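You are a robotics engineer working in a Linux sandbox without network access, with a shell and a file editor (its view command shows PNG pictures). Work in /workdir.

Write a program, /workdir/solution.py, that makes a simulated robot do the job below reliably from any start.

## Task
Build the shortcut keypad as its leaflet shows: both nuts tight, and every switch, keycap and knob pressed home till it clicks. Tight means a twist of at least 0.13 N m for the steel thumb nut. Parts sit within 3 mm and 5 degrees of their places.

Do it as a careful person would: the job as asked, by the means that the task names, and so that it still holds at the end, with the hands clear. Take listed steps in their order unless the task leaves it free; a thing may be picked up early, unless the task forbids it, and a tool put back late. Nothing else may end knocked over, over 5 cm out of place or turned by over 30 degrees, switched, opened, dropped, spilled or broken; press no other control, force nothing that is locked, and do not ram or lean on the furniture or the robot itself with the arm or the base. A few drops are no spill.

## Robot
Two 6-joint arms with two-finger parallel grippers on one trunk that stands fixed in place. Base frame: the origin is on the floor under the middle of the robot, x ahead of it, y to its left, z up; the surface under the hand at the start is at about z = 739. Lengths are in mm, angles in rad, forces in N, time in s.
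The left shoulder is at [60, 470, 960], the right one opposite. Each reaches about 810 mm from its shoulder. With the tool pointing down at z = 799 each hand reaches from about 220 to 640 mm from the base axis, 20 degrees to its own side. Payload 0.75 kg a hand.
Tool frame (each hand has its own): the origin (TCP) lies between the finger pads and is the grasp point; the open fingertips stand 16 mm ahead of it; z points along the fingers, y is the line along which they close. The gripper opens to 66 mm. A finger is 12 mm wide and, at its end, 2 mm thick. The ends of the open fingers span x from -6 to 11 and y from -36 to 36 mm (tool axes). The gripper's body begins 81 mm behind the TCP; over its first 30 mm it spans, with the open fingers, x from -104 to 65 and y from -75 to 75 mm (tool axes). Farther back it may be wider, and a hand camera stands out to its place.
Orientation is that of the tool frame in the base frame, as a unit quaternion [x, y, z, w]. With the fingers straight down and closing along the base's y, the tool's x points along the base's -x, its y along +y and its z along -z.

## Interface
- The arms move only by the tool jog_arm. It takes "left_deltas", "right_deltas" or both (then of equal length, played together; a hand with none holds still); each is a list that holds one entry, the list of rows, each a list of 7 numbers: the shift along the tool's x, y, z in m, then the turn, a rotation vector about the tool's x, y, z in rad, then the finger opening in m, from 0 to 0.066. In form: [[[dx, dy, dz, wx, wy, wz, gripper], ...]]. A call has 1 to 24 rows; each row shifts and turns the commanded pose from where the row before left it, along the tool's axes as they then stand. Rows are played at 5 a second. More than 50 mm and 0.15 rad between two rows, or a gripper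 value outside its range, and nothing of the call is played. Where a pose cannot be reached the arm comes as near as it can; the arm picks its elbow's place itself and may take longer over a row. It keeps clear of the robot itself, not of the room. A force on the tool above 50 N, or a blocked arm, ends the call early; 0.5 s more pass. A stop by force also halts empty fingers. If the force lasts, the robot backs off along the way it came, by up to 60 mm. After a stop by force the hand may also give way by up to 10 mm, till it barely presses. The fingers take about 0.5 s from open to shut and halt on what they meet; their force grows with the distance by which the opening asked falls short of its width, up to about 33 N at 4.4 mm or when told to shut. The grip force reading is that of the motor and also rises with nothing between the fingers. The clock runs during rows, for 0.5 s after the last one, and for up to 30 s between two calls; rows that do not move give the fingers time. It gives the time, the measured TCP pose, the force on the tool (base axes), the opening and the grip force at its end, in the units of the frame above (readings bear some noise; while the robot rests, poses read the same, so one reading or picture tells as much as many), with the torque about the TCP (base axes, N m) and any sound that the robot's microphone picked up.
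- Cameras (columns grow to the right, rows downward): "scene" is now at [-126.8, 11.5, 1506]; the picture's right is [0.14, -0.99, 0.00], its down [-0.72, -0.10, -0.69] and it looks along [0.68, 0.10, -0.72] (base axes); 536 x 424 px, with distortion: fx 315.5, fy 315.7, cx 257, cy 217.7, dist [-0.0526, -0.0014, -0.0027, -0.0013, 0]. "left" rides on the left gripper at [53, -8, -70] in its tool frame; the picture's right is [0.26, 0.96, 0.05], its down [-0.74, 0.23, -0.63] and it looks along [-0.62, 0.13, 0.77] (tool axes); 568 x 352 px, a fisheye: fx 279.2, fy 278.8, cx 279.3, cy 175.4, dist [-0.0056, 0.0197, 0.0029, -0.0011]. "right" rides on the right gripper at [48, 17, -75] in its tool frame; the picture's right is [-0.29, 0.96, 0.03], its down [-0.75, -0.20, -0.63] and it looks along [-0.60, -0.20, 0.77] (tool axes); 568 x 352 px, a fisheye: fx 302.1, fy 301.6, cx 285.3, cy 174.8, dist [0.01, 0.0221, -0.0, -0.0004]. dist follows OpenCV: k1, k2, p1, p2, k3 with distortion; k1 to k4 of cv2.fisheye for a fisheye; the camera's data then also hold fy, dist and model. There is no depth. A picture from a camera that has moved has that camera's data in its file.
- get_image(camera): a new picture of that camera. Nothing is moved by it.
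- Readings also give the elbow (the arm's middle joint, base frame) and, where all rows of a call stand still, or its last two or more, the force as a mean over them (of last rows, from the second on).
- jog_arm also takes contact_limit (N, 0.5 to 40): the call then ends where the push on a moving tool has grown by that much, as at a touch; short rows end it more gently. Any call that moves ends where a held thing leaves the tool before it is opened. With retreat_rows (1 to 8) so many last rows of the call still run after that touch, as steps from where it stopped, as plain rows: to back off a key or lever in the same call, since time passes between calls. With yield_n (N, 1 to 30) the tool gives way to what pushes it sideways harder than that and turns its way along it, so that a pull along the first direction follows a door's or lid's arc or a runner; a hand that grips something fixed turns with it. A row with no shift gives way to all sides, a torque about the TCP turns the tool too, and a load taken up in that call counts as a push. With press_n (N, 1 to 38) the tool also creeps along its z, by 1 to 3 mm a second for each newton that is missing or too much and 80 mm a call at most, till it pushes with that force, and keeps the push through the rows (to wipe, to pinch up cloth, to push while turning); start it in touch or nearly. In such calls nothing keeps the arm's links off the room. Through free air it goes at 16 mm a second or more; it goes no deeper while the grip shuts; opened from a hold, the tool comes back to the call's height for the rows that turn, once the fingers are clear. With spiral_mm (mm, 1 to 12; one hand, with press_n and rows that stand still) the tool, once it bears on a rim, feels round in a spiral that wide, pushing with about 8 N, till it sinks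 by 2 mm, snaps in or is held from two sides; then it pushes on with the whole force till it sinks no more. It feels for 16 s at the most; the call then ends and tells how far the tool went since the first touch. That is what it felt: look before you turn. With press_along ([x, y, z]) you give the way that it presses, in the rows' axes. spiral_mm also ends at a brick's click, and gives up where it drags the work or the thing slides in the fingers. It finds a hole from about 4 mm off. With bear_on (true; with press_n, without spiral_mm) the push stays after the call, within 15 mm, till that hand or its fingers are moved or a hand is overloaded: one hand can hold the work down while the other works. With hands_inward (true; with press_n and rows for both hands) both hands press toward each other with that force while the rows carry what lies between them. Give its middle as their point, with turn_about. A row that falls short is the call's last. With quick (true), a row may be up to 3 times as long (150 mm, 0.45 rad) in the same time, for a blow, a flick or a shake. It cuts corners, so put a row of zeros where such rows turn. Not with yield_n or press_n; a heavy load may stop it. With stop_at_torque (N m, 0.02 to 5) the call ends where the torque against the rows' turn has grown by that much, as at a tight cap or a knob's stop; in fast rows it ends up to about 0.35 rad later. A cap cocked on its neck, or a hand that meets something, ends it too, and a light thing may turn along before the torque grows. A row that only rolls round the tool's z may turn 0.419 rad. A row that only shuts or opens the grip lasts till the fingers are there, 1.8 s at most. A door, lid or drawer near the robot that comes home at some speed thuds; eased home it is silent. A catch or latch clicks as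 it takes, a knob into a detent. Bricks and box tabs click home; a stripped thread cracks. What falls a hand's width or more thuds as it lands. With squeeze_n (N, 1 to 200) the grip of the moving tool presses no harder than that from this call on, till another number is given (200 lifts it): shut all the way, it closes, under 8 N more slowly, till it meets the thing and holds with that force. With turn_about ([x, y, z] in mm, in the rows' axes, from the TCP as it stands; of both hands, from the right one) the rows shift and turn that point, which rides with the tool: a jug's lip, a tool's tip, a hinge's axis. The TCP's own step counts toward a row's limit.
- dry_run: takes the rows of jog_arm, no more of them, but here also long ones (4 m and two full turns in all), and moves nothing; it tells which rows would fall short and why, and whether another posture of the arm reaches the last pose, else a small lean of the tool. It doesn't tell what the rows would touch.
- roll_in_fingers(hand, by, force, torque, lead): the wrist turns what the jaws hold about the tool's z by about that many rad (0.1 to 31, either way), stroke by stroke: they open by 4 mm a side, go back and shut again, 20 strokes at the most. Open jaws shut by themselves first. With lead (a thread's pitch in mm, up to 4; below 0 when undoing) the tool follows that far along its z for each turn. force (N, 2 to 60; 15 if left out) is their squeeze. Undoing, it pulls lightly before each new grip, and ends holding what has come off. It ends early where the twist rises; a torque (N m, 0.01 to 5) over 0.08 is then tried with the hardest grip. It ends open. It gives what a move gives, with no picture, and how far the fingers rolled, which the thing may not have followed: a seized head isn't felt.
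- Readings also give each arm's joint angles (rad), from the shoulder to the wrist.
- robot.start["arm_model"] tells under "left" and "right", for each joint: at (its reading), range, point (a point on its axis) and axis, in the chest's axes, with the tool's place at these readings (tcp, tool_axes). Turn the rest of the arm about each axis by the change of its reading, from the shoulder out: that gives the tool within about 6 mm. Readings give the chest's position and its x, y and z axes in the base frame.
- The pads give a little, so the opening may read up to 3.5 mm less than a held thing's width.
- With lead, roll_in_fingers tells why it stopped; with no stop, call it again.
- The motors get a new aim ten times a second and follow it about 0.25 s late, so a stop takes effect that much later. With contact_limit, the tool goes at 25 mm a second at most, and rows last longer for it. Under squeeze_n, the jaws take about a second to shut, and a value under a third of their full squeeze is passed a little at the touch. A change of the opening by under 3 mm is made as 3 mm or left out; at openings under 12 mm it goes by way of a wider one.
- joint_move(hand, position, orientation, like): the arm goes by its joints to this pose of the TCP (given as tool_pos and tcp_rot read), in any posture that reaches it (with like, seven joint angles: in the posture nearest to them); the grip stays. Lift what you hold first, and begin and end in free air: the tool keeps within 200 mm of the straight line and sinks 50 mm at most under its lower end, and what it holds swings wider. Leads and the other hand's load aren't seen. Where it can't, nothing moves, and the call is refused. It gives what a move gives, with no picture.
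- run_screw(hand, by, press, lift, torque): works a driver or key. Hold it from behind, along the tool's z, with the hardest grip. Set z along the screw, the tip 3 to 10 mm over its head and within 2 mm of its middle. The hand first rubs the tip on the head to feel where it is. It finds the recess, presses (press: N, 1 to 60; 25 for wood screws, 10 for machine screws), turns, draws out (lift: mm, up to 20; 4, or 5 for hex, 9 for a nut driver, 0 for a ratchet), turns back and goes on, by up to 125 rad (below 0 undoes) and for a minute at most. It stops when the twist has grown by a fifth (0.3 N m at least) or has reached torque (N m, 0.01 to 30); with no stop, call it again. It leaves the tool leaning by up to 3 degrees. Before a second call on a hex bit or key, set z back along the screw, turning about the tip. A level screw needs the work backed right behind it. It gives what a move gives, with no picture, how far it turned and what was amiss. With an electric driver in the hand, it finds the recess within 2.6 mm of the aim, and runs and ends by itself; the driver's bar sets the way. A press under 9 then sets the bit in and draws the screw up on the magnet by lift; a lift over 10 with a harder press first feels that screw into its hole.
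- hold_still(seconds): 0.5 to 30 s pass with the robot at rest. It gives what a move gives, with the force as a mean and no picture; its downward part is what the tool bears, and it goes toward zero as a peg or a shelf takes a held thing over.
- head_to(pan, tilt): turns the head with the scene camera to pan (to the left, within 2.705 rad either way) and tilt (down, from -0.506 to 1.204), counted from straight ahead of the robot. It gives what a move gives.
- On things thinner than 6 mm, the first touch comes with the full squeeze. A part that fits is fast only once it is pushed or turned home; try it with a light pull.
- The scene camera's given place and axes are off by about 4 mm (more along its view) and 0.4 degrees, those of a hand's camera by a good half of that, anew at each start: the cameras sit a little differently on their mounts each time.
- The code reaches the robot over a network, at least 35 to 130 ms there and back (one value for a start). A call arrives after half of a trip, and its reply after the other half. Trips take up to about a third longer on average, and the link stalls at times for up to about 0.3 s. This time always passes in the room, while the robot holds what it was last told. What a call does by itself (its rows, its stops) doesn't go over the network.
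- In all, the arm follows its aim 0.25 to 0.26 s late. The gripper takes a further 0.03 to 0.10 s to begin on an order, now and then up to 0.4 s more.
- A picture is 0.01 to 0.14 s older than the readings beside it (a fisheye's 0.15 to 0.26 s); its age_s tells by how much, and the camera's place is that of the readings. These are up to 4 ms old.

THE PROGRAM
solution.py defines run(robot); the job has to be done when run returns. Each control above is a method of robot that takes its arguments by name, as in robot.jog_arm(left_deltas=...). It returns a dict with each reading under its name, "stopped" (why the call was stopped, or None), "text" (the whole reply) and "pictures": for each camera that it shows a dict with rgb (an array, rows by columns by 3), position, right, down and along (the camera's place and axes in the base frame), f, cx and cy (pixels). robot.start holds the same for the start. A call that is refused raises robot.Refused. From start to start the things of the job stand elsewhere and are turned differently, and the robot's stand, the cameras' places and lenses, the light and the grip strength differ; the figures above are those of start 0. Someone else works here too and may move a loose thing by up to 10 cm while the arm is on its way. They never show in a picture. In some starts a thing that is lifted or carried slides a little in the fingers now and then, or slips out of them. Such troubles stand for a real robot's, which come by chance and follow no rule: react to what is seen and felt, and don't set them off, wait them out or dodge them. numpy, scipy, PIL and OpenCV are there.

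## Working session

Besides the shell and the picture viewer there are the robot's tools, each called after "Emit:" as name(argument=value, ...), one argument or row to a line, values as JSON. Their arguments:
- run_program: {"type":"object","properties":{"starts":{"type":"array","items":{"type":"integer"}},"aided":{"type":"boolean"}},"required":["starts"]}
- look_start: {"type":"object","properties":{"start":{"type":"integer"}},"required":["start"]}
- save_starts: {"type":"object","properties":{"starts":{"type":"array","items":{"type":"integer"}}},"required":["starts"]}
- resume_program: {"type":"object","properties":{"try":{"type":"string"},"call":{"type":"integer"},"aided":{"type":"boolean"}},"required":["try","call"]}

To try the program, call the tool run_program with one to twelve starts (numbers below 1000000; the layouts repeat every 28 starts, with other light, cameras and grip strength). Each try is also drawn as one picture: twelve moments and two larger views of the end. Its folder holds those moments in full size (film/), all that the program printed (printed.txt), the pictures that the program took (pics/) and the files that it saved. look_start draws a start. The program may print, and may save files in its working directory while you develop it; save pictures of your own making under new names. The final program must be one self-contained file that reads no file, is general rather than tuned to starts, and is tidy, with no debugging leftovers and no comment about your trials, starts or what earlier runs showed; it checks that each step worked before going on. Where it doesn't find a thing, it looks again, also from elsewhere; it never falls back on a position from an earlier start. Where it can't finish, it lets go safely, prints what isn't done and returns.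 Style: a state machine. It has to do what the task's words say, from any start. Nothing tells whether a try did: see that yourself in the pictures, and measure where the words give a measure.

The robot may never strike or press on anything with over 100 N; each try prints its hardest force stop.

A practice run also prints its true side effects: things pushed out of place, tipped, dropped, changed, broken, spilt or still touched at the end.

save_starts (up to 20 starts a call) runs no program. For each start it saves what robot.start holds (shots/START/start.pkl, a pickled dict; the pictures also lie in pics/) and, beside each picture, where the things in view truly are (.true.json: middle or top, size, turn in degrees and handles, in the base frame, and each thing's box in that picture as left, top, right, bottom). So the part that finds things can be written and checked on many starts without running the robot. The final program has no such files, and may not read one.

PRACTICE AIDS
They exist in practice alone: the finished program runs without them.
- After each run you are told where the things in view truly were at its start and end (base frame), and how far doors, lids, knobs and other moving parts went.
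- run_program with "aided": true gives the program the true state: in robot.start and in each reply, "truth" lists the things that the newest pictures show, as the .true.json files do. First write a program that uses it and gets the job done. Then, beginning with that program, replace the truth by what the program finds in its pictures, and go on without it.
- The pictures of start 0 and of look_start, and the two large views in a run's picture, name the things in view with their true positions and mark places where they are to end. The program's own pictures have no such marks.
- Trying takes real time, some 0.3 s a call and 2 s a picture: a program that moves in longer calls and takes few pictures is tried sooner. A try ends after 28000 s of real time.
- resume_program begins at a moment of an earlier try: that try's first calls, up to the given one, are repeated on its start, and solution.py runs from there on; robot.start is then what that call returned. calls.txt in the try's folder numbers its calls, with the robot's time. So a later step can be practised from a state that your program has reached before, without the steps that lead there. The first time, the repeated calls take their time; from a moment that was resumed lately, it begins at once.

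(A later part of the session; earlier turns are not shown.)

```bash
cd /workdir && cat src/e_vision.py src/e_vision2.py src/f_things.py
```

```text
# ---------------------------------------------------------------- vision

class View:
    """A picture, with the pose of its camera and the pixels that the hand leaves clear."""

    def __init__(self, picture, arm=None):
        self.lens, self.arm = picture, arm
        self.image = cv2.GaussianBlur(picture["rgb"].astype(np.float32), (0, 0), 0.7)
        self.clear = np.ones(self.image.shape[:2], np.uint8)
        if arm:
            self.joints = arm.joints
            self.clear = cv2.circle(0 * self.clear, (round(picture["cx"]), round(picture["cy"])),
                                    round(1.08 * picture["f"]), 1, -1)

    @property
    def camera(self):
        return self.arm.true_forward(self.joints)[0] @ self.arm.mount if self.arm else camera_pose(self.lens)

    def pixels(self, points):
        """Where points in the camera's frame show."""
        lens, k = self.lens, self.lens["dist"]
        x, y, z = np.moveaxis(points, -1, 0)
        if lens["model"] == "fisheye":
            radius = np.hypot(x, y) + 1e-12
            angle = np.minimum(np.arctan2(radius, z), 1.7)
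            gain = angle * np.polyval([*k[3::-1], 1], angle ** 2) / radius
            u, v = x * gain, y * gain
        else:
            x, y = x / z, y / z
            r2 = x * x + y * y
            gain = np.polyval([k[4], k[1], k[0], 1], r2)
            u = x * gain + 2 * k[2] * x * y + k[3] * (r2 + 2 * x * x)
            v = y * gain + 2 * k[3] * x * y + k[2] * (r2 + 2 * y * y)
        return np.stack([lens["f"] * u + lens["cx"], lens["fy"] * v + lens["cy"]], -1)

    def colours(self, pixels):
        return cv2.remap(self.image, pixels.astype(np.float32), None, cv2.INTER_LINEAR)

    def shows(self, pixels):
        return cv2.remap(self.clear, pixels.astype(np.float32), None, cv2.INTER_NEAREST)

    def share_shown(self, frame, points):
        return self.shows(self.pixels(apply(frame, points))[None]).mean()

    def cover(self, points, margin=2):
        """Marks what lies behind the convex hull of points in the camera's frame as hidden."""
        hull = cv2.convexHull(self.pixels(points).round().astype(np.int32))
        cv2.fillConvexPoly(self.clear, hull, 0)
        cv2.polylines(self.clear, [hull], True, 0, 2 * margin - 1)

    def flatten(self, plane, half, cell):
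        """The picture, and what of it is clear, laid on the xy plane of a pose in the camera's frame."""
        y, x = np.mgrid[-half[1]:half[1] + 1, -half[0]:half[0] + 1] * cell
        pixels = self.pixels(apply(plane, np.stack([x, y, 0 * x], -1)))
        return self.colours(pixels), self.shows(pixels)


def gradient_products(image):
    dx, dy = cv2.Sobel(image, -1, 1, 0) / 8, cv2.Sobel(image, -1, 0, 1) / 8
    return (np.einsum("ijk,ijk->ij", a, b) for a, b in ((dx, dx), (dy, dy), (dx, dy)))


def edge_directions(image, clear, faint=5.0):
    """At each pixel the doubled angle of the colour gradient, as a vector that is 1 long on a plain edge."""
    xx, yy, xy = gradient_products(image)
    weight = cv2.erode(clear, np.ones((3, 3))) / (xx + yy + faint ** 2)
    return cv2.GaussianBlur(np.dstack([xx - yy, 2 * xy]) * weight[..., None], (0, 0), 0.8)


def edge_template(shape, eye, height, cell):
    """A shape's visible edges as they fall on the level plane at that height: their cells and doubled angles."""
    points, tangents = shape.seen_from(eye)
    flat, onward = ((eye + (p - eye) * (height - eye[2]) / (p[:, 2:] - eye[2]))[:, :2] for p in (points, points + tangents))
    angle = 2 * heading((onward - flat).T)
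    return np.round(flat / cell).astype(int), -np.stack([np.cos(angle), np.sin(angle)], 1)


def search(view, shape, guess, radius, cell, yaws, sizes=(1.0,)):
    """The pose near the guess, both in the camera's frame, at which the shape's edges match best, and the score."""
    eye, height = inverse(guess)[:3, 3], np.median(shape.points[:, 2])
    changes = [level((eye[2] - height) * (1 - 1 / size) * unit(eye) / unit(eye)[2], yaw) for size in sizes for yaw in yaws]
    templates = [edge_template(shape.moved(change), eye, height, cell) for change in changes]
    half = np.max([np.abs(cells).max(0, initial=1) for cells, _ in templates], 0)
    steps = (np.divide(radius, cell) + 1).astype(int)
    directions = edge_directions(*view.flatten(guess @ pose(position=UP * height), half + steps, cell))
    best = (-1.0, guess)
    for change, (cells, angles) in zip(changes, templates):
        template = np.zeros((*(2 * half[::-1] + 1), 2), np.float32)
        np.add.at(template, tuple((cells + half).T[::-1]), angles / len(cells))
        _, score, _, place = cv2.minMaxLoc(cv2.matchTemplate(directions, template, cv2.TM_CCORR))
        if score > best[0]:
            best = (score, guess @ shifted(change, np.r_[np.subtract(place, steps) * cell, 0]))
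    return best


def nearest_edges(view, pixels, along, reach):
    """For each pixel the best edge across its line: the shift to it, how plain it is, and whether all is in view."""
    across = along[:, ::-1] * [1, -1]
    shifts = np.arange(-reach - 1, reach + 1.01, 0.5)
    line = pixels[:, None] + shifts[:, None] * across[:, None]
    profile = sum(view.colours(line + side * along[:, None]) for side in (-1, 0, 1)) / 3
    slope, shifts = norm(profile[:, 2:] - profile[:, :-2]), shifts[2:-2]
    before, here, after = slope[:, :-2], slope[:, 1:-1], slope[:, 2:]
    merit = ((here >= before) & (here > after)) * np.sqrt(here) * np.exp(-0.6 * (shifts / reach) ** 2)
    best = (np.arange(len(pixels)), merit.argmax(1))
    fraction = 0.25 * (before - after)[best] / np.minimum((before - 2 * here + after)[best], -1e-6)
    plain = (merit[best] > 0) * here[best] ** 2 / (here[best] ** 2 + 6.0 ** 2)
    return across, shifts[best[1]] + fraction * (plain > 0), plain, view.shows(line).min(1) > 0


class Fit:
    """A shape's pose in the camera's frame, drawn onto the picture's edges against a prior."""

    STEPS = np.array([0.01, 0.01, 0.01, 1e-4, 1e-4, 1e-4])

    def __init__(self, view, shape, start, prior, covariance, reaches=(5, 3, 2, 2)):
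        stiffness = np.linalg.inv(covariance)
        self.change, self.covariance = pose_vector(inverse(prior) @ start), covariance
        self.pose, self.support, self.in_view = start, 0.0, 0.0
        for reach in reaches:
            points, tangents = shape.seen_from(inverse(self.pose)[:3, 3])
            pixels = view.pixels(apply(self.pose, points))
            along = unit(view.pixels(apply(self.pose, points + 0.2 * tangents)) - pixels)
            across, shifts, plain, shown = nearest_edges(view, pixels, along, reach)
            self.in_view = shown.mean()
            if shown.sum() < 10:
                self.support = 0.0
                return
            worth = plain * shown * min(1.0, 40 / shown.sum()) / 0.5 ** 2

            def misses(step):
                moved = view.pixels(apply(prior @ small_pose(self.change + step), points))
                return ((moved - pixels) * across).sum(1) - shifts

            for _ in range(3):
                miss, jacobian = derivative(misses, self.STEPS)
                weighted = jacobian.T * worth / (1 + (miss / (0.3 * reach)) ** 2) ** 2
                self.covariance = np.linalg.inv(weighted @ jacobian + stiffness)
                self.change = self.change - self.covariance @ (weighted @ miss + stiffness @ self.change)
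            self.pose = prior @ small_pose(self.change)
        self.points, self.hits = points[shown], (plain * np.exp(-0.5 * (misses(0) / 0.7) ** 2))[shown]
        self.support = self.hits.mean()


def unexplained(view, shape, frame, spot):
    """The share of the contrast round a spot that a shape's shaded faces leave unexplained, all in the camera's frame."""
    window, cell, half = pose(rot(swing_between(UP, unit(spot))), spot), 0.55, 30
    image, clear = view.flatten(window, (half, half), cell)
    y, x = np.mgrid[-half:half + 1, -half:half + 1] * cell
    beyond = apply(inverse(frame), 1.5 * apply(window, np.dstack([x, y, 0 * x]))).reshape(-1, 3)
    hits, normals, shares = map(np.array, zip(*shape.crossings(beyond, inverse(frame)[:3, 3], 0.0)))
    foremost = hits & (hits * shares == (hits * shares).max(0))
    shading = np.dstack([hits, normals, np.abs(normals).max(-1) > 0.999]) * foremost[..., None]
    shading = cv2.GaussianBlur(np.hstack(shading).reshape(*x.shape, -1), (0, 0), norm(spot) / view.lens["f"] / cell)
    covered = shading[..., ::5].sum(-1)
    ground = np.dstack([1 + 0 * x, x / half, y / half, cv2.GaussianBlur(covered, (0, 0), 5)]) * (1 - covered[..., None])
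    used = (clear > 0) & (np.hypot(x, y) < half * cell)
    if used.sum() < 500:
        return 1.0
    terms, colours = np.dstack([shading, ground])[used], np.sqrt(image[used])
    weights = np.linalg.solve(terms.T @ terms + 1e-3 * np.eye(terms.shape[1]), terms.T @ colours)
    return ((colours - terms @ weights).var(0).sum() + 0.01) / (colours.var(0).sum() + 0.01)


def follow(views, shape, frame, scale, radius, yaws, doubt, noise=1.3, sizes=(1.0,)):
    """Finds a shape in the first picture and refines its pose in the others. Gives the pose and each picture's fit."""
    covariance, fits = np.diag(np.square(doubt)), []
    for view in views:
        expected = resized(inverse(view.camera) @ frame, 1 / scale)
        cell = max(0.6, norm(expected[:3, 3]) / view.lens["f"], norm(shape.points).max() / 120)
        start = search(view, shape, expected, radius, cell, yaws, sizes)[1]
        fit = Fit(view, shape, start, expected if fits else start, covariance, (3, 2, 2))
        if fit.support > 0.3 or not fits:
            frame, covariance = view.camera @ resized(fit.pose, scale), fit.covariance + np.diag([noise ** 2] * 3 + [0] * 3)
        radius, yaws, sizes = 4 * noise, [0], [1]
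        fits.append(fit)
    return frame, fits


def triangulated(frame, views, fits, point, scale):
    """The pose, shifted to where the lines of sight to a point of the shape cross. Its apparent size counts for little."""
    firmness, pull = 1e-9 * np.eye(3), 1e-9 * apply(frame, point * scale)
    for view, fit in zip(views, fits):
        camera = view.camera
        sight = camera[:3, :3] @ apply(fit.pose, point) * scale
        weight = (fit.support ** 2 / norm(sight) * 100) ** 2 * (np.eye(3) - 0.99 * np.outer(unit(sight), unit(sight)))
        firmness, pull = firmness + weight, pull + weight @ (camera[:3, 3] + sight)
    return placed(frame[:3, :3], point * scale, np.linalg.solve(firmness, pull))


# ---------------------------------------------------------------- the first look, with the head's camera

BENCH = 739.0      # about the height of the bench


def find_boards(picture, bench=BENCH):
    """Rough poses of the circuit board, the base and the plate; the first two may be off by a half turn."""
    view, poses = View(picture), []
    (red, green, blue), brightness = np.moveaxis(view.image, -1, 0), view.image.max(-1) + 5
    wood = np.median(view.flatten(inverse(view.camera) @ pose(position=[420, 0, bench]), (15, 30), 10)[0], (0, 1))
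    purple = np.clip((np.minimum(red, blue) - green) / brightness * 6 - 0.3, 0, 1)
    grey = np.clip(np.minimum(3.6 - 4 * brightness / wood.max(), 1.5 - 2.5 * np.abs(red - blue) / np.ptp(wood)), 0, 1)
    pitted = np.clip(3.6 - 4 * brightness / cv2.morphologyEx(brightness, cv2.MORPH_CLOSE, np.ones((1, 9))), 0, 1)
    for likeness, shape, height, turn in ((purple, mark(oblong(224, 58.1, 0), 4), 10, np.pi),
                                          (grey, mark(oblong(233, 67, 9), 4), 0, np.pi),
                                          (pitted, plate_holes(), 12, 2 * np.pi)):
        view.image = np.dstack([40 * likeness] * 3)
        guess = inverse(view.camera) @ pose(position=[440, 0, bench + height])
        _, seen = search(view, shape, guess, (220, 400), 3.2, np.arange(0, turn, 0.045), (0.93, 0.98))
        view.cover(apply(seen, shape.points), 3)
        poses.append(scaled_to_height(view.camera, seen, bench + height)[0])
    return poses


def scaled_to_height(camera, seen, height):
    """The pose and size that look like the seen one, with the origin at that height."""
    size = (height - camera[2, 3]) / (camera[2, :3] @ seen[:3, 3])
    return camera @ resized(seen, size), size


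def find_leaflet(picture, bench, width=440):
    """The pose and width of the leaflet, which leans back behind the work."""
    view, shape = View(picture), leaflet_shape(width)
    guesses = [level([600, 0, bench], yaw - np.pi / 2) @ pose(rot([LEAFLET_SLOPE, 0, 0])) for yaw in spaced(0.36, 0.06)]
    _, seen = max((search(view, shape, inverse(view.camera) @ guess, (300, 140), 6, [0], 1 + spaced(0.2, 0.025))
                       for guess in guesses), key=lambda found: found[0])
    fit = Fit(view, shape, seen, seen, np.diag(np.square([10, 10, 30, 0.01, 0.04, 0.03])))
    frame, size = scaled_to_height(view.camera, fit.pose, bench)
    return frame, width * size


# ---------------------------------------------------------------- things

class Thing:
    """A rigid thing whose pose is estimated: in the base frame or, while a hand holds it, in that tool's frame."""

    MODEL_ERROR = np.array([0.08, 0.08, 0.2, 0.002, 0.002, 0.001])

    def __init__(self, shape, frame, estimate, doubt, holder=None, of_kit=True):
        self.shape, self.frame, self.estimate, self.holder, self.of_kit = shape, frame, estimate, holder, of_kit
        self.block = estimate.add(self, doubt)
        self.lead, self.last_seen = 0.0, None

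    def correct(self, change):
        self.frame = self.frame @ small_pose(change)

    @property
    def pose(self):
        return self.holder.tool @ self.frame if self.holder else self.frame

    @property
    def scale(self):
        return self.estimate.scale if self.of_kit else 1.0

    def at(self, x, y, z=0.0):
        """The pose of a point of the shape."""
        return self.pose @ pose(position=np.array([x, y, z]) * self.scale)

    def relocate(self, frame, doubt, holder=None):
        self.frame, self.holder, self.last_seen = frame, holder, None
        self.estimate.loosen(self.block, doubt, 0.0)

    def loosen(self, doubt):
        self.estimate.loosen(self.block, doubt)

    def in_camera(self, view):
        """The pose in the camera's frame, in the units of the shape."""
        return resized(inverse(view.arm.mount if self.holder else view.camera) @ self.frame, 1 / self.scale)

    def sensitivity(self, view):
        """How that pose changes with the estimate."""
        arm, estimate, seen = view.arm, self.estimate, self.in_camera(view)
        turn, place = seen[:3, :3].T, seen[:3, 3]
        by_camera = -np.block([[turn / self.scale, turn @ np.cross(place, np.eye(3))], [np.zeros((3, 3)), turn]])
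        jacobian = np.zeros((6, len(estimate.covariance)))
        jacobian[:, self.block] = np.diag([1 / self.scale] * 3 + [1] * 3)
        jacobian[:3, estimate.block[0]] = -turn @ place * self.of_kit
        jacobian[:, arm.block[arm.MOUNT]] = by_camera
        if not self.holder:
            tool, motion = arm.true_forward(view.joints)
            camera = tool @ arm.mount
            motion[:3] += np.cross(motion[3:].T, camera[:3, 3] - tool[:3, 3]).T
            by_joints = by_camera @ np.kron(np.eye(2), camera[:3, :3].T) @ motion
            jacobian[:, arm.block[:18]] = np.hstack([by_joints, by_joints * arm.levers(view.joints), by_joints])
        return jacobian

    def fit(self, view):
        """Looks for the thing as far round its expected place as the doubt about it goes."""
        expected = self.in_camera(view)
        prior, eye = self.estimate.spread(self.sensitivity(view)) + np.diag(self.MODEL_ERROR ** 2), inverse(expected)[:3, 3]
        doubt, distance, extent = np.sqrt(np.diag(prior)), norm(eye), norm(self.shape.points[:, :2]).max()
        blur = (1.5 if extent < 20 else 0.5) * distance / view.lens["f"]        # it alters a thing's size
        prior[:3, :3] += np.outer(eye, eye) * (blur / extent) ** 2
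        cell, starts = max(distance / view.lens["f"], extent / 140, doubt[0] / 18), [expected]
        if view.share_shown(expected, self.shape.points) > min(0.2, norm(doubt[:3]) / 50):
            yaws = spaced(min(3 * doubt[5], 0.8), 2.5 * cell / extent)
            sizes = 1 + spaced(min(2 * doubt[2] / distance, 0.15), 4 * cell / extent)
            starts.append(search(view, self.shape, expected, min(2 + 3 * norm(doubt[:3]), 130), cell, yaws, sizes)[1])
        reaches = (9, 6, 4, 3, 2, 2) if doubt[3:5].max() > 0.015 else (4, 3, 2, 2)
        fit = max((Fit(view, self.shape, start, expected, prior, reaches) for start in starts), key=lambda fit: fit.support)
        fit.prior, fit.surprise = prior, np.sqrt(fit.change @ np.linalg.solve(prior, fit.change))
        return fit

    def accept(self, view, fit):
        self.estimate.update(self.sensitivity(view), lambda: pose_vector(inverse(self.in_camera(view)) @ fit.pose),
                             fit.prior, fit.covariance)
        self.last_seen = fit.pose, fit.support

    def track(self, view, support=0.45, in_view=0.25):
        """Takes the picture in if it shows the thing plainly, about where it is expected."""
        fit = self.fit(view)
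        seen = fit.support > support and fit.in_view > in_view and fit.surprise < 6
        if seen:
            self.accept(view, fit)
        return seen

    def watch(self, view, doubt, **limits):
        """Tracks a thing that may have shifted by about this doubt or, failing that, by several times more."""
        for factor in (1, 7):
            self.loosen(factor * np.asarray(doubt))
            if self.track(view, **limits):
                return True
        return False

    def watch_for_slip(self, view, doubt):
        """A held part is measured anew only if it has plainly moved, as the edges behind it can mislead."""
        seen, support = self.last_seen
        unmoved = Fit(view, self.shape, seen, seen, np.diag(self.MODEL_ERROR ** 2) / 100, (2,)).support
        if unmoved < 0.45 * support:
            self.watch(view, doubt, support=max(0.4, 2 * unmoved), in_view=0.15)

    def seek(self, view, guesses, doubt):
        """Tracks a thing afresh, from the likeliest of these poses."""
        def merit(guess):
            self.relocate(guess, doubt)
            fit = self.fit(view)
            return fit.support * min(fit.in_view, 0.5)

        self.relocate(max(guesses, key=merit), doubt)
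        return self.track(view, 0.48, 0.4)

    def turn_round(self):
        self.frame, self.lead = self.frame @ pose(rot_z(np.pi)), -self.lead
        self.estimate.loosen(self.block[[0, 1, 3, 4]], 0.0, -1.0)

    def face_likelier_way(self, view):
        """Adds up, picture by picture, by how much the thing matches better than it would after a half turn."""
        for _ in range(2):
            fit = self.fit(view)
            self.lead += fit.support * fit.in_view
            self.turn_round()
        if self.lead < 0:
            self.turn_round()
```

```bash
cd /workdir && cat src/f_world.py; cat src/d_parts.py
```

```text
# ---------------------------------------------------------------- colours and loose parts

class Palette:
    """The keys' colours on the leaflet, from left to right, as one camera sees them."""

    def __init__(self, view, drawing):
        def patch(x, y, half):
            return np.median(view.flatten(drawing @ pose(position=[x, y, 0]), half, 1.3)[0], (0, 1))

        self.paper = patch(0, -48, (70, 4))
        self.keys = np.array([self.tint(patch(*at, (3, 3))) for at in KEYS])

    def tint(self, colour):
        """What each channel lacks to the strongest one, weighted by how little the light changes that."""
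        balanced = colour / self.paper
        return (balanced.max() - balanced) / max(balanced.max(), 0.4) * [2.5, 3.5, 1.8]


class Match:
    """How well a kind of part, lying in one way, fits the pictures of a spot."""

    def __init__(self, views, weights, guess, scale, lie, yaws, radius=14):
        self.lie = lie
        frame, self.fits = follow(views, lie.shape, guess, scale, radius, yaws, [4, 4, 3.5, 0.003, 0.003, 0.15])
        self.frame = triangulated(frame, views, self.fits, lie.shape.points.mean(0), scale)
        self.score = np.average([fit.support - self.wrong_end(view, fit) for view, fit in zip(views, self.fits)], weights=weights)
        self.score = self.score * (1.2 if lie.kind is SWITCH else 1) - 0.07 * (lie.tip > 0) - 0.08 * (tilt_of(guess) > 0.01)

    def wrong_end(self, view, fit):
        """A knob's ends differ only by the bore: the cost of seeing it where it should not be, or the other way round."""
        if self.lie.kind is not KNOB:
            return 0.0
        frame = fit.pose @ self.lie.pose
        facing = unit(inverse(frame)[:3, 3] - KNOB.height / 2 * UP)[2]
        bore, face = (view.colours(view.pixels(apply(frame, circle(size, KNOB.height * (facing > 0))))[None]).sum(-1).min()
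                      for size in (3, 10))
        return 0.4 * abs(facing) * abs(np.clip(5 * (0.95 - (bore + 1) / (face + 1)), 0, 1) - (facing < 0))

    def leaning(self, views, weights, scale):
        """The best match if the part may also lean on something."""
        best = self
        for step in (0.25, 0.15, 0.08):
            middle = self.lie.shape.points.mean(0) * scale
            guesses = [best.frame @ placed(rot(step * turn[:3, 0]), middle, middle) for turn in turned(pose(), 4)]
            best = max([best] + [Match(views, weights, guess, scale, self.lie, spaced(0.15, 0.15), 4) for guess in guesses],
                       key=lambda match: match.score)
        return best

    def unexplained(self, views, weights, spot, scale):
        return np.average([np.log(unexplained(view, self.lie.shape, fit.pose, apply(inverse(view.camera), spot) / scale))
                           for view, fit in zip(views, self.fits)], weights=weights)

    def note_colour(self, views, weights, palettes):
        """Notes how little this looks like the part for each of its kind's places. A colour that doesn't show may be any."""
        kind = self.lie.kind
        distances, brightness, worth = [[0.5] * len(kind.places)], [0 if kind is KNOB else 150], [0.02 * sum(weights)]
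        painted = kind.shape.points[kind.shape.points[:, 2] >= 8 * (kind is SWITCH)]
        inner = 0.35 * painted.mean(0) + 0.65 * painted
        for view, fit, weight in zip(views, self.fits, weights):
            frame, palette = fit.pose @ self.lie.pose, palettes[view.arm]
            shown = ~(SWITCH_FOOT.hides(inner, inverse(frame)[:3, 3]) & (kind is SWITCH))
            if shown.sum() > 3:
                colours = view.colours(view.pixels(apply(frame, inner[shown]))[None])[0]
                colour = np.median(colours[np.argsort(colours.sum(1))[:len(colours) // 2]], 0)      # highlights are clipped
                tint = palette.tint(colour)
                distances.append(norm(palette.keys - tint) if kind in COLOURED else [0.6 * norm(tint)] * len(kind.places))
                brightness.append(colour.max())
                worth.append(weight * shown.mean())
        off_colour = np.average(distances, 0, worth * np.clip(260 - np.array(brightness), 5, 35))
        darkness = np.clip((85 - np.average(brightness, weights=worth)) / 35, 0, 1)
        self.unlike = 2 * (0.8 - self.score) + off_colour + 0.7 * abs(darkness - (kind is KNOB))


class Sighting:
    """Something that may be a loose part, with its best match of each kind."""

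    def __init__(self, views, spot, scale, palettes, any_lie, closely=False):
        ball = np.vstack([circle(30, 0, corners=6), circle(30, 18, corners=6)]) + spot

        def worth(view):
            camera = view.camera
            clear = view.share_shown(inverse(camera), ball)
            return (clear + 0.01) ** 4 * (camera[2, 3] - spot[2]) / norm(camera[:3, 3] - spot) ** 2

        views = sorted(views, key=worth, reverse=True)[:3]
        weights = [worth(view) ** 2 for view in views]
        matches = [Match(views, weights, pose(position=spot + UP), scale, lie, yaws)
                   for kind in SMALL_PARTS for lie in kind.lies if any_lie or not lie.tip for yaws in lie.yaw_ranges]
        if closely:
            likeliest = sorted(matches, key=lambda match: match.score)[-4:]
            matches += [match.leaning(views, weights, scale) for match in matches if not match.lie.tip or match in likeliest]
        matches = list(dict.fromkeys(matches))
        middle = max(matches, key=lambda match: match.score).frame[:3, 3] + 7 * UP
        left = np.array([match.unexplained(views, weights, middle, scale) for match in matches])
        for match, own in zip(matches, left):
            if match.lie.kind is NUT:       # steel mirrors its surroundings
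                match.score -= 0.1 * (own - left.min())
            else:
                match.score -= 0.15 * (own - left.min()) + 0.12 * (own + 2.3)
        self.matches = {match.lie.kind: match for match in sorted(matches, key=lambda match: match.score)}
        for match in self.matches.values():
            match.score -= 2 * max(0.0, 0.5 - match.score) * closely        # from near by a real part fits better than that
            match.note_colour(views, weights, palettes)
        self.best = min(self.matches.values(), key=lambda match: match.unlike.min())
        self.position, self.doubt = self.best.frame[:3, 3], self.best.unlike.min()

    def is_at(self, position):
        return norm((self.position - position)[:2]) < 10

    def unlike(self, step):
        """How little this looks like the part that a step needs."""
        return 1.5 * self.matches[step.kind].unlike[step.number] - 0.5 * self.doubt


# ---------------------------------------------------------------- the room

class Room:
    """What the hands must keep clear of: the leaflet, the robot's body and all that stands on the bench."""

    CELL, MIDDLE, HALF = 1.25, np.array([490.0, 0.0]), np.array([260, 440])

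    def __init__(self):
        self.bench = self.leaflet = self.leaflet_width = self.modem = None
        self.cluttered = np.ones(2 * self.HALF[::-1] + 1, np.float32)
        self.clutter_height = self.known_height = 0 * self.cluttered

    def note_leaflet(self, frame, width):
        self.leaflet, self.leaflet_width = frame, width
        self.modem = level([*frame[:2, 3], self.bench], yaw_of(frame)) @ pose(position=MODEM_PLACE)

    def cells(self, points):
        return np.clip(np.round((points[..., :2] - self.MIDDLE) / self.CELL).astype(np.int32) + self.HALF, 0, 2 * self.HALF)

    def grid(self):
        rows, columns = np.indices(self.cluttered.shape, np.float32)
        return (np.dstack([columns, rows]) - self.HALF) * self.CELL + self.MIDDLE

    def disc(self, diameter):
        return cv2.getStructuringElement(cv2.MORPH_ELLIPSE, (int(diameter / self.CELL) | 1,) * 2)

    def paint(self, layer, points, value):
        return cv2.fillConvexPoly(layer, cv2.convexHull(self.cells(points).astype(np.int32)), value)

    def shade(self, eye):
        """The outline of what the leaflet hides from there, half way up a small part."""
        rise = 0.9 * (eye[2] - self.bench)
        rays = apply(self.leaflet, oblong(self.leaflet_width, rise, 0, y=rise / 2)) - eye
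        return (eye + rays * (self.bench + 9 - eye[2]) / rays[:, 2:])[:, :2].astype(np.float32)

    def hides(self, spot, eye, margin=0.0):
        return cv2.pointPolygonTest(self.shade(eye), spot[:2].tolist(), True) > -margin

    def map(self, views):
        """Notes where the bench is bare wood, and gives the spots where edges run all ways, as they do on a small part."""
        grid, plane = self.grid(), pose(position=[*self.MIDDLE, self.bench + 9])
        middle = (np.abs(grid - self.MIDDLE) < [150, 250]).all(-1)
        weight, bare, busy = 0.002, 0.0, 0.0

        def laid_flat(view):
            camera = view.camera
            image, clear = view.flatten(inverse(camera) @ plane, self.HALF, self.CELL)
            height = camera[2, 3] - self.bench
            nearness = 200 * height / (height ** 2 + ((grid - camera[:2, 3]) ** 2).sum(-1))
            return image, self.paint(cv2.erode(clear, np.ones((17, 17))), self.shade(camera[:3, 3]), 0) * nearness ** 5

        for arm in {view.arm for view in views}:
            own = [view for view in views if view.arm is arm]
            wood = np.median(np.vstack([image[middle & (worth > 0.05)][::20] for image, worth in map(laid_flat, own)]), 0)
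            for image, worth in map(laid_flat, own):
                xx, yy, xy = gradient_products(image)
                edgy = np.dstack([xx + yy, xx - yy, 2 * xy]) / (xx + yy + 8.0 ** 2)[..., None]
                around = cv2.GaussianBlur(edgy, (0, 0), 6 / self.CELL)
                ratio = np.log((image + 10) / (wood + 10))
                shade = ratio.mean(-1)
                wooden = (norm(ratio - shade[..., None]) < 0.22) & (shade > -0.7)
                bare = bare + worth * (wooden & (cv2.GaussianBlur(edgy[..., 0], (0, 0), 1.5) < 0.45))
                busy, weight = busy + worth * (around[..., 0] - norm(around[..., 1:])), weight + worth
        self.cluttered = np.clip(1.4 - 2 * bare / weight, 0, 1).astype(np.float32)
        busy = cv2.GaussianBlur(busy / weight, (0, 0), 2)
        return grid[(busy == cv2.dilate(busy, np.ones((13, 13)))) & (busy > 0.24)]

    def discount(self, outlines):
        """Takes known things out of the clutter. Of the rest, what is broad is taken to be tall."""
        for outline in outlines:
            self.paint(self.cluttered, outline, 0)
        self.cluttered = cv2.morphologyEx(self.cluttered, cv2.MORPH_OPEN, self.disc(4))
        broad = cv2.morphologyEx((self.cluttered > 0.5).astype(np.uint8), cv2.MORPH_OPEN, self.disc(40))
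        self.clutter_height = 18 + 32 * cv2.dilate(broad, self.disc(16))

    def set_known(self, outlines):
        self.known_height = 0 * self.cluttered
        for outline in sorted(outlines, key=lambda points: points[:, 2].mean()):
            self.paint(self.known_height, outline, outline[:, 2].mean() - self.bench)

    def intrusion(self, points, margin=10.0):
        """How deep the points go into the margins round the leaflet, the wall behind it, the modem and the robot's body."""
        x, y, z = apply(inverse(self.leaflet), points).T
        leaflet = np.minimum.reduce([self.leaflet_width / 2 - np.abs(x), LEAFLET_HEIGHT * self.leaflet_width - y, -z])
        wall = y * np.cos(LEAFLET_SLOPE) - z * np.sin(LEAFLET_SLOPE) - LEAFLET_DEPTH * self.leaflet_width
        modem = (MODEM_SIZE * [0.5, 0.5, 1] - np.abs(apply(inverse(self.modem), points))).min(1)
        body = np.minimum(190 - points[:, 0], 848 - points[:, 2])
        return max(0.0, leaflet.max() + margin, wall.max() + margin, 2 * modem.max() + margin, body.max() + min(margin, 10))

    def hindrance(self, tool, hull):
        """The cost of having a hand with this hull at that pose."""
        points = apply(tool, hull)
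        cells, height = tuple(self.cells(points).T[::-1]), points[:, 2] - self.bench
        doubtful = (self.cluttered[cells] * np.clip(self.clutter_height[cells] - height, 0, 10)).mean()
        certain = np.clip(self.known_height[cells] - height, 0, self.known_height[cells])
        too_low = (-1.5 - 0.1 * hull[:, 2] - height).max(initial=0)
        fixtures = (self.intrusion(points) / 10) ** 2 + 0.6 * self.intrusion(points[hull[:, 2] > 0], 3)
        return 0.3 * doubtful + 0.1 * norm(certain) + too_low + fixtures

    def free_spots(self, giver, taker, kept_free=None, count=3):
        """Spots on bare wood, far from all else, that one arm reaches and the other reaches with ease."""
        free = ((self.cluttered < 0.4) & (self.known_height == 0)).astype(np.uint8)
        if kept_free is not None:
            self.paint(free, kept_free, 0)
        grid, spots = self.grid(), []
        cost = (30 / np.clip(self.CELL * cv2.distanceTransform(free, cv2.DIST_L2, 3), 1, 55)) ** 3
        cost += np.clip(300 - grid[..., 0], 0, None) / 100      # nearer the robot the bench ends
        for arm, leeway in ((giver, 150), (taker, 25)):
            distance = norm(grid - arm.chain.shoulder[:2])
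            cost += np.clip(np.abs(distance - 440) - 120, 0, None) / leeway + np.abs(grid[..., 0] - 390) / 1500
        for _ in range(count):
            spots.append(np.r_[grid.reshape(-1, 2)[cost.argmin()], self.bench])
            cost[norm(grid - spots[-1][:2]) < 20] = np.inf
        return spots


# ---------------------------------------------------------------- the kit, at its nominal size

STUDS = np.array([[x, 12.0] for x in (-100, 100)])
SHAFTS = np.array([[x, 16.0] for x in (-36, 36)])
KEYS = np.array([[x, -16.0] for x in range(-72, 73, 24)])
POSTS = np.array([[x, y] for x in (-12.0, 12.0, -84.0, 84.0) for y in (-25, 25)])
FEET, BASE_TOP, PLATE_TOP = 0.9, 14.0, 24.6


def base_shape():
    rounding = ((3.5, 0), (1.3, 0.65), (0, 1.75), (0, 12.25), (1.3, 13.35), (3.5, 14))
    return union(solid(*(oblong(235.6 - inset, 67.6 - inset, z) for inset, z in rounding), step=4),
                 mark(oblong(235.6, 67.6, 12.25), 6), mark(oblong(200, 5.2, 34, y=7), 8).moved(pose(rot([np.pi / 2, 0, 0]))),
                 *(union(cylinder(12, 14, 18, *at, step=5), cylinder(3.4, 18, 29.7, *at, 9, 6)) for at in STUDS),
                 *(cylinder(5.9, 14, 18, *at, 9, 5) for at in POSTS))


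def circuit_board_shape():
    encoder = union(solid(square(10.8, 1.6), square(10.8, 6.2), step=4), cylinder(8.8, 6.2, 9.3, corners=9, step=4),
                    cylinder(4.8, 9.3, 20.9, corners=9, step=3))
    return union(solid(oblong(224, 58.1, 0.4), oblong(224, 58.1, 1.6), step=4), *(encoder.at(*at, 0) for at in SHAFTS),
                 *(mark(circle(3.7, 1.6, *at, 8), 3) for at in (*KEYS, *STUDS)))


def plate_holes():
    return union(*(mark(square(13.8, 5, *at), 3.5) for at in KEYS), *(mark(square(12.8, 5, *at), 3.5) for at in SHAFTS))


def plate_shape():
    return union(solid(oblong(224, 58.1, 0), oblong(224, 58.1, 5), step=5), plate_holes(),
                 *(mark(circle(3.7, 5, *at, 8), 3) for at in STUDS))


def switch_shape():
    return union(cylinder(3.2, 0, 3.4, corners=8), solid(square(12.6, 3.4), square(13.7, 4.4), square(13.7, 7.8), step=1.6),
                 solid(square(15.65, 7.8), square(11.9, 14.3)), solid(square(5.6, 14.3), square(5.6, 17.6)),
                 mark(circle(2.4, 17.6, corners=8)))


def keycap_shape():
    return union(solid(square(18, 0), square(17.6, 3), square(15.45, 9.7)), solid(square(6, -0.05), square(6, 1)))


def nut_shape():
    return union(cylinder(14.85, 0, 9.9, corners=32), cylinder(3.9, -0.05, 9.95, corners=16))


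def knob_shape():
    return union(solid(circle(17.1, 0, corners=32), circle(16.2, 15, corners=32), step=1.5), cylinder(5.5, -0.05, 1))


class Lie:
    """A way for a part to rest: its pose over the level frame under it, and how it can be held then."""

    def __init__(self, kind, tip):
        self.kind, self.tip, self.stands = kind, tip, tip < 1
        points = kind.shape.points @ rot([0, tip, 0]).T
        low, high = points.min(0), points.max(0)
        self.pose = pose(rot([0, tip, 0]), [-(low[0] + high[0]) / 2, 0, -low[2]]) if tip else pose()
        self.shape = kind.shape.moved(self.pose)
        on_side = 0 < tip < 3
        self.symmetry = 1 if on_side else kind.symmetry
        if self.stands:
            self.holds = kind.holds + [hold @ pose(rot_z(np.pi)) for hold in kind.holds if on_side]
        else:
            self.holds = turned(inverse(self.pose) @ pose(position=0.3 * (high - low) * UP), 1 + on_side)
        yaws = [0] if self.symmetry == ROUND else np.arange(0, 2 * np.pi / self.symmetry - 0.01, np.pi / 16)
        self.yaw_ranges = np.array_split(yaws, 1 + on_side * (1 + 2 * self.stands))

    def righted(self):
        """The poses in which the part can be put down, if possible nearer to upright, each with its cost."""
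        rest = [lie for lie in self.kind.lies if lie.tip <= max(0, self.tip - 0.7)][-1]
        tilts = [0] if self.stands or self.kind in COLOURED else spaced(0.4, 0.2)
        return [(2 * abs(tilt), raised(rest.pose @ pose(rot([0, tilt, 0])), 8 * abs(tilt))) for tilt in tilts] + [(2, self.pose)]


class Kind:
    """A kind of part. Rim and home are its heights over the bench where it first meets its seat, and when it is fitted."""

    def __init__(self, name, shape, width, holds, symmetry, places, rim, home, tips=()):
        self.name, self.shape, self.width, self.holds, self.symmetry = name, shape, width, holds, symmetry
        self.places, self.rim, self.home = places, rim, home
        self.height = shape.points[:, 2].max()
        self.lies = [Lie(self, tip) for tip in (0, *tips)]


def holds(height, places=((0, 0),), turns=1):
    return [hold for at in places for hold in turned(pose(position=[*at, height]), turns)]


ROUND = 12
CIRCUIT_BOARD = Kind("circuit board", circuit_board_shape(), 10.8, holds(2.9, SHAFTS, 4), 1, [(0, 0)], 29.7, 18.0)
PLATE = Kind("switch plate", plate_shape(), 58.1, holds(-0.5, [(0, 0), (-30, 0), (30, 0)], 2), 1, [(0, 0)], 29.7, 19.6)
NUT = Kind("thumb nut", nut_shape(), 15.0, holds(3.0, [(-2.8, 0)]), ROUND, STUDS, 29.7, PLATE_TOP, [1.57])
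SWITCH = Kind("switch", switch_shape(), 15.0, holds(9.3), 4, KEYS, 21.2, 17.1, [0.63, 1.36, 1.8, 2.335])
SWITCH_FOOT = solid(square(14, 2), square(16, 8))       # it is black, and can hide the colour
KEYCAP = Kind("keycap", keycap_shape(), 18.0, holds(3.0), 4, KEYS, 35.0, 31.1, [0.7, 1.87, np.pi])
KNOB = Kind("knob", knob_shape(), 16.6, holds(7.0), ROUND, SHAFTS, 38.5, 26.8, [1.6, np.pi])
BOARDS, SMALL_PARTS, COLOURED = (CIRCUIT_BOARD, PLATE), (NUT, SWITCH, KEYCAP, KNOB), (SWITCH, KEYCAP)


def finger_pair(gap, sections):
    """Two mirrored solids over cross sections (z, x from, x to, y from, y to), y counted from the pad."""
    return union(*(solid(*(oblong(x1 - x0, y1 - y0, z, (x0 + x1) / 2, side * (gap + y0 + y1) / 2)
                           for z, x0, x1, y0, y1 in sections), step=1.5) for side in (-1, 1)))


FINGERTIP = ((-14, -11.4, 14.8, 2.7, 14.3), (15.7, -1.1, 8.8, 0, 1.6))
FINGER_SHANK = ((-62, -28, 25, 6, 36), (-14, -11.4, 14.8, 2.7, 14.3))
FINGER_ROOT = ((-75, -30, 21, 12, 42), (-46, -20, 21, 12, 40), (-34, -15, 18, 12, 33))


def hand_points(opening):
    """Points on the outside of a hand, in the tool's frame."""
    fingers = [finger_pair(opening, sections).points[::every] for sections, every in ((FINGERTIP, 2), (FINGER_SHANK, 8))]
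    body = [oblong(56, 150, -68), oblong(56, 150, -100), oblong(14, 58, -66, 59), oblong(14, 58, -95, 59),
            oblong(24, 44, -100, -92), oblong(24, 44, -140, -92), square(70, -235), oblong(56, 50, -68)]
    return np.vstack(fingers + body)


MODEM_SIZE, MODEM_PLACE = np.array([87.0, 100.0, 60.0]), (415, 45, 0)      # the place is rough, counted from the leaflet
LEAFLET_SLOPE = 1.07
LEAFLET_HEIGHT, LEAFLET_DEPTH = 0.71, 0.44         # as the next two, in widths of the leaflet
DRAWING_PLACE, DRAWING_SCALE = np.array([0.3167, 0.105, 0.0]), 0.001247


def leaflet_shape(width):
    """The sheet and its darker pictures, about the middle of its lower edge."""
    slanted = np.array([[-0.146, 0.005, 0], [0.126, -0.054, 0], [0.146, -0.003, 0], [-0.119, 0.054, 0]])
    outlines = (oblong(1, LEAFLET_HEIGHT, 0, y=LEAFLET_HEIGHT / 2), slanted + [-0.321, 0.515, 0],
                slanted * [1, 1.12, 1] + [-0.002, 0.117, 0], slanted * [0.94, 0.82, 1] + [-0.002, 0.543, 0],
                oblong(235.6, 67.6, 0) * DRAWING_SCALE + DRAWING_PLACE)
    return union(*(mark(outline * width, 8) for outline in outlines))


def drawing_shape():
    """The leaflet's drawing of the keypad from above."""
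    return union(mark(oblong(235.6, 67.6, 0), 5), *(mark(square(16.5, 0, *at), 5) for at in KEYS),
                 *(mark(circle(17, 0, *at), 5) for at in SHAFTS))
```

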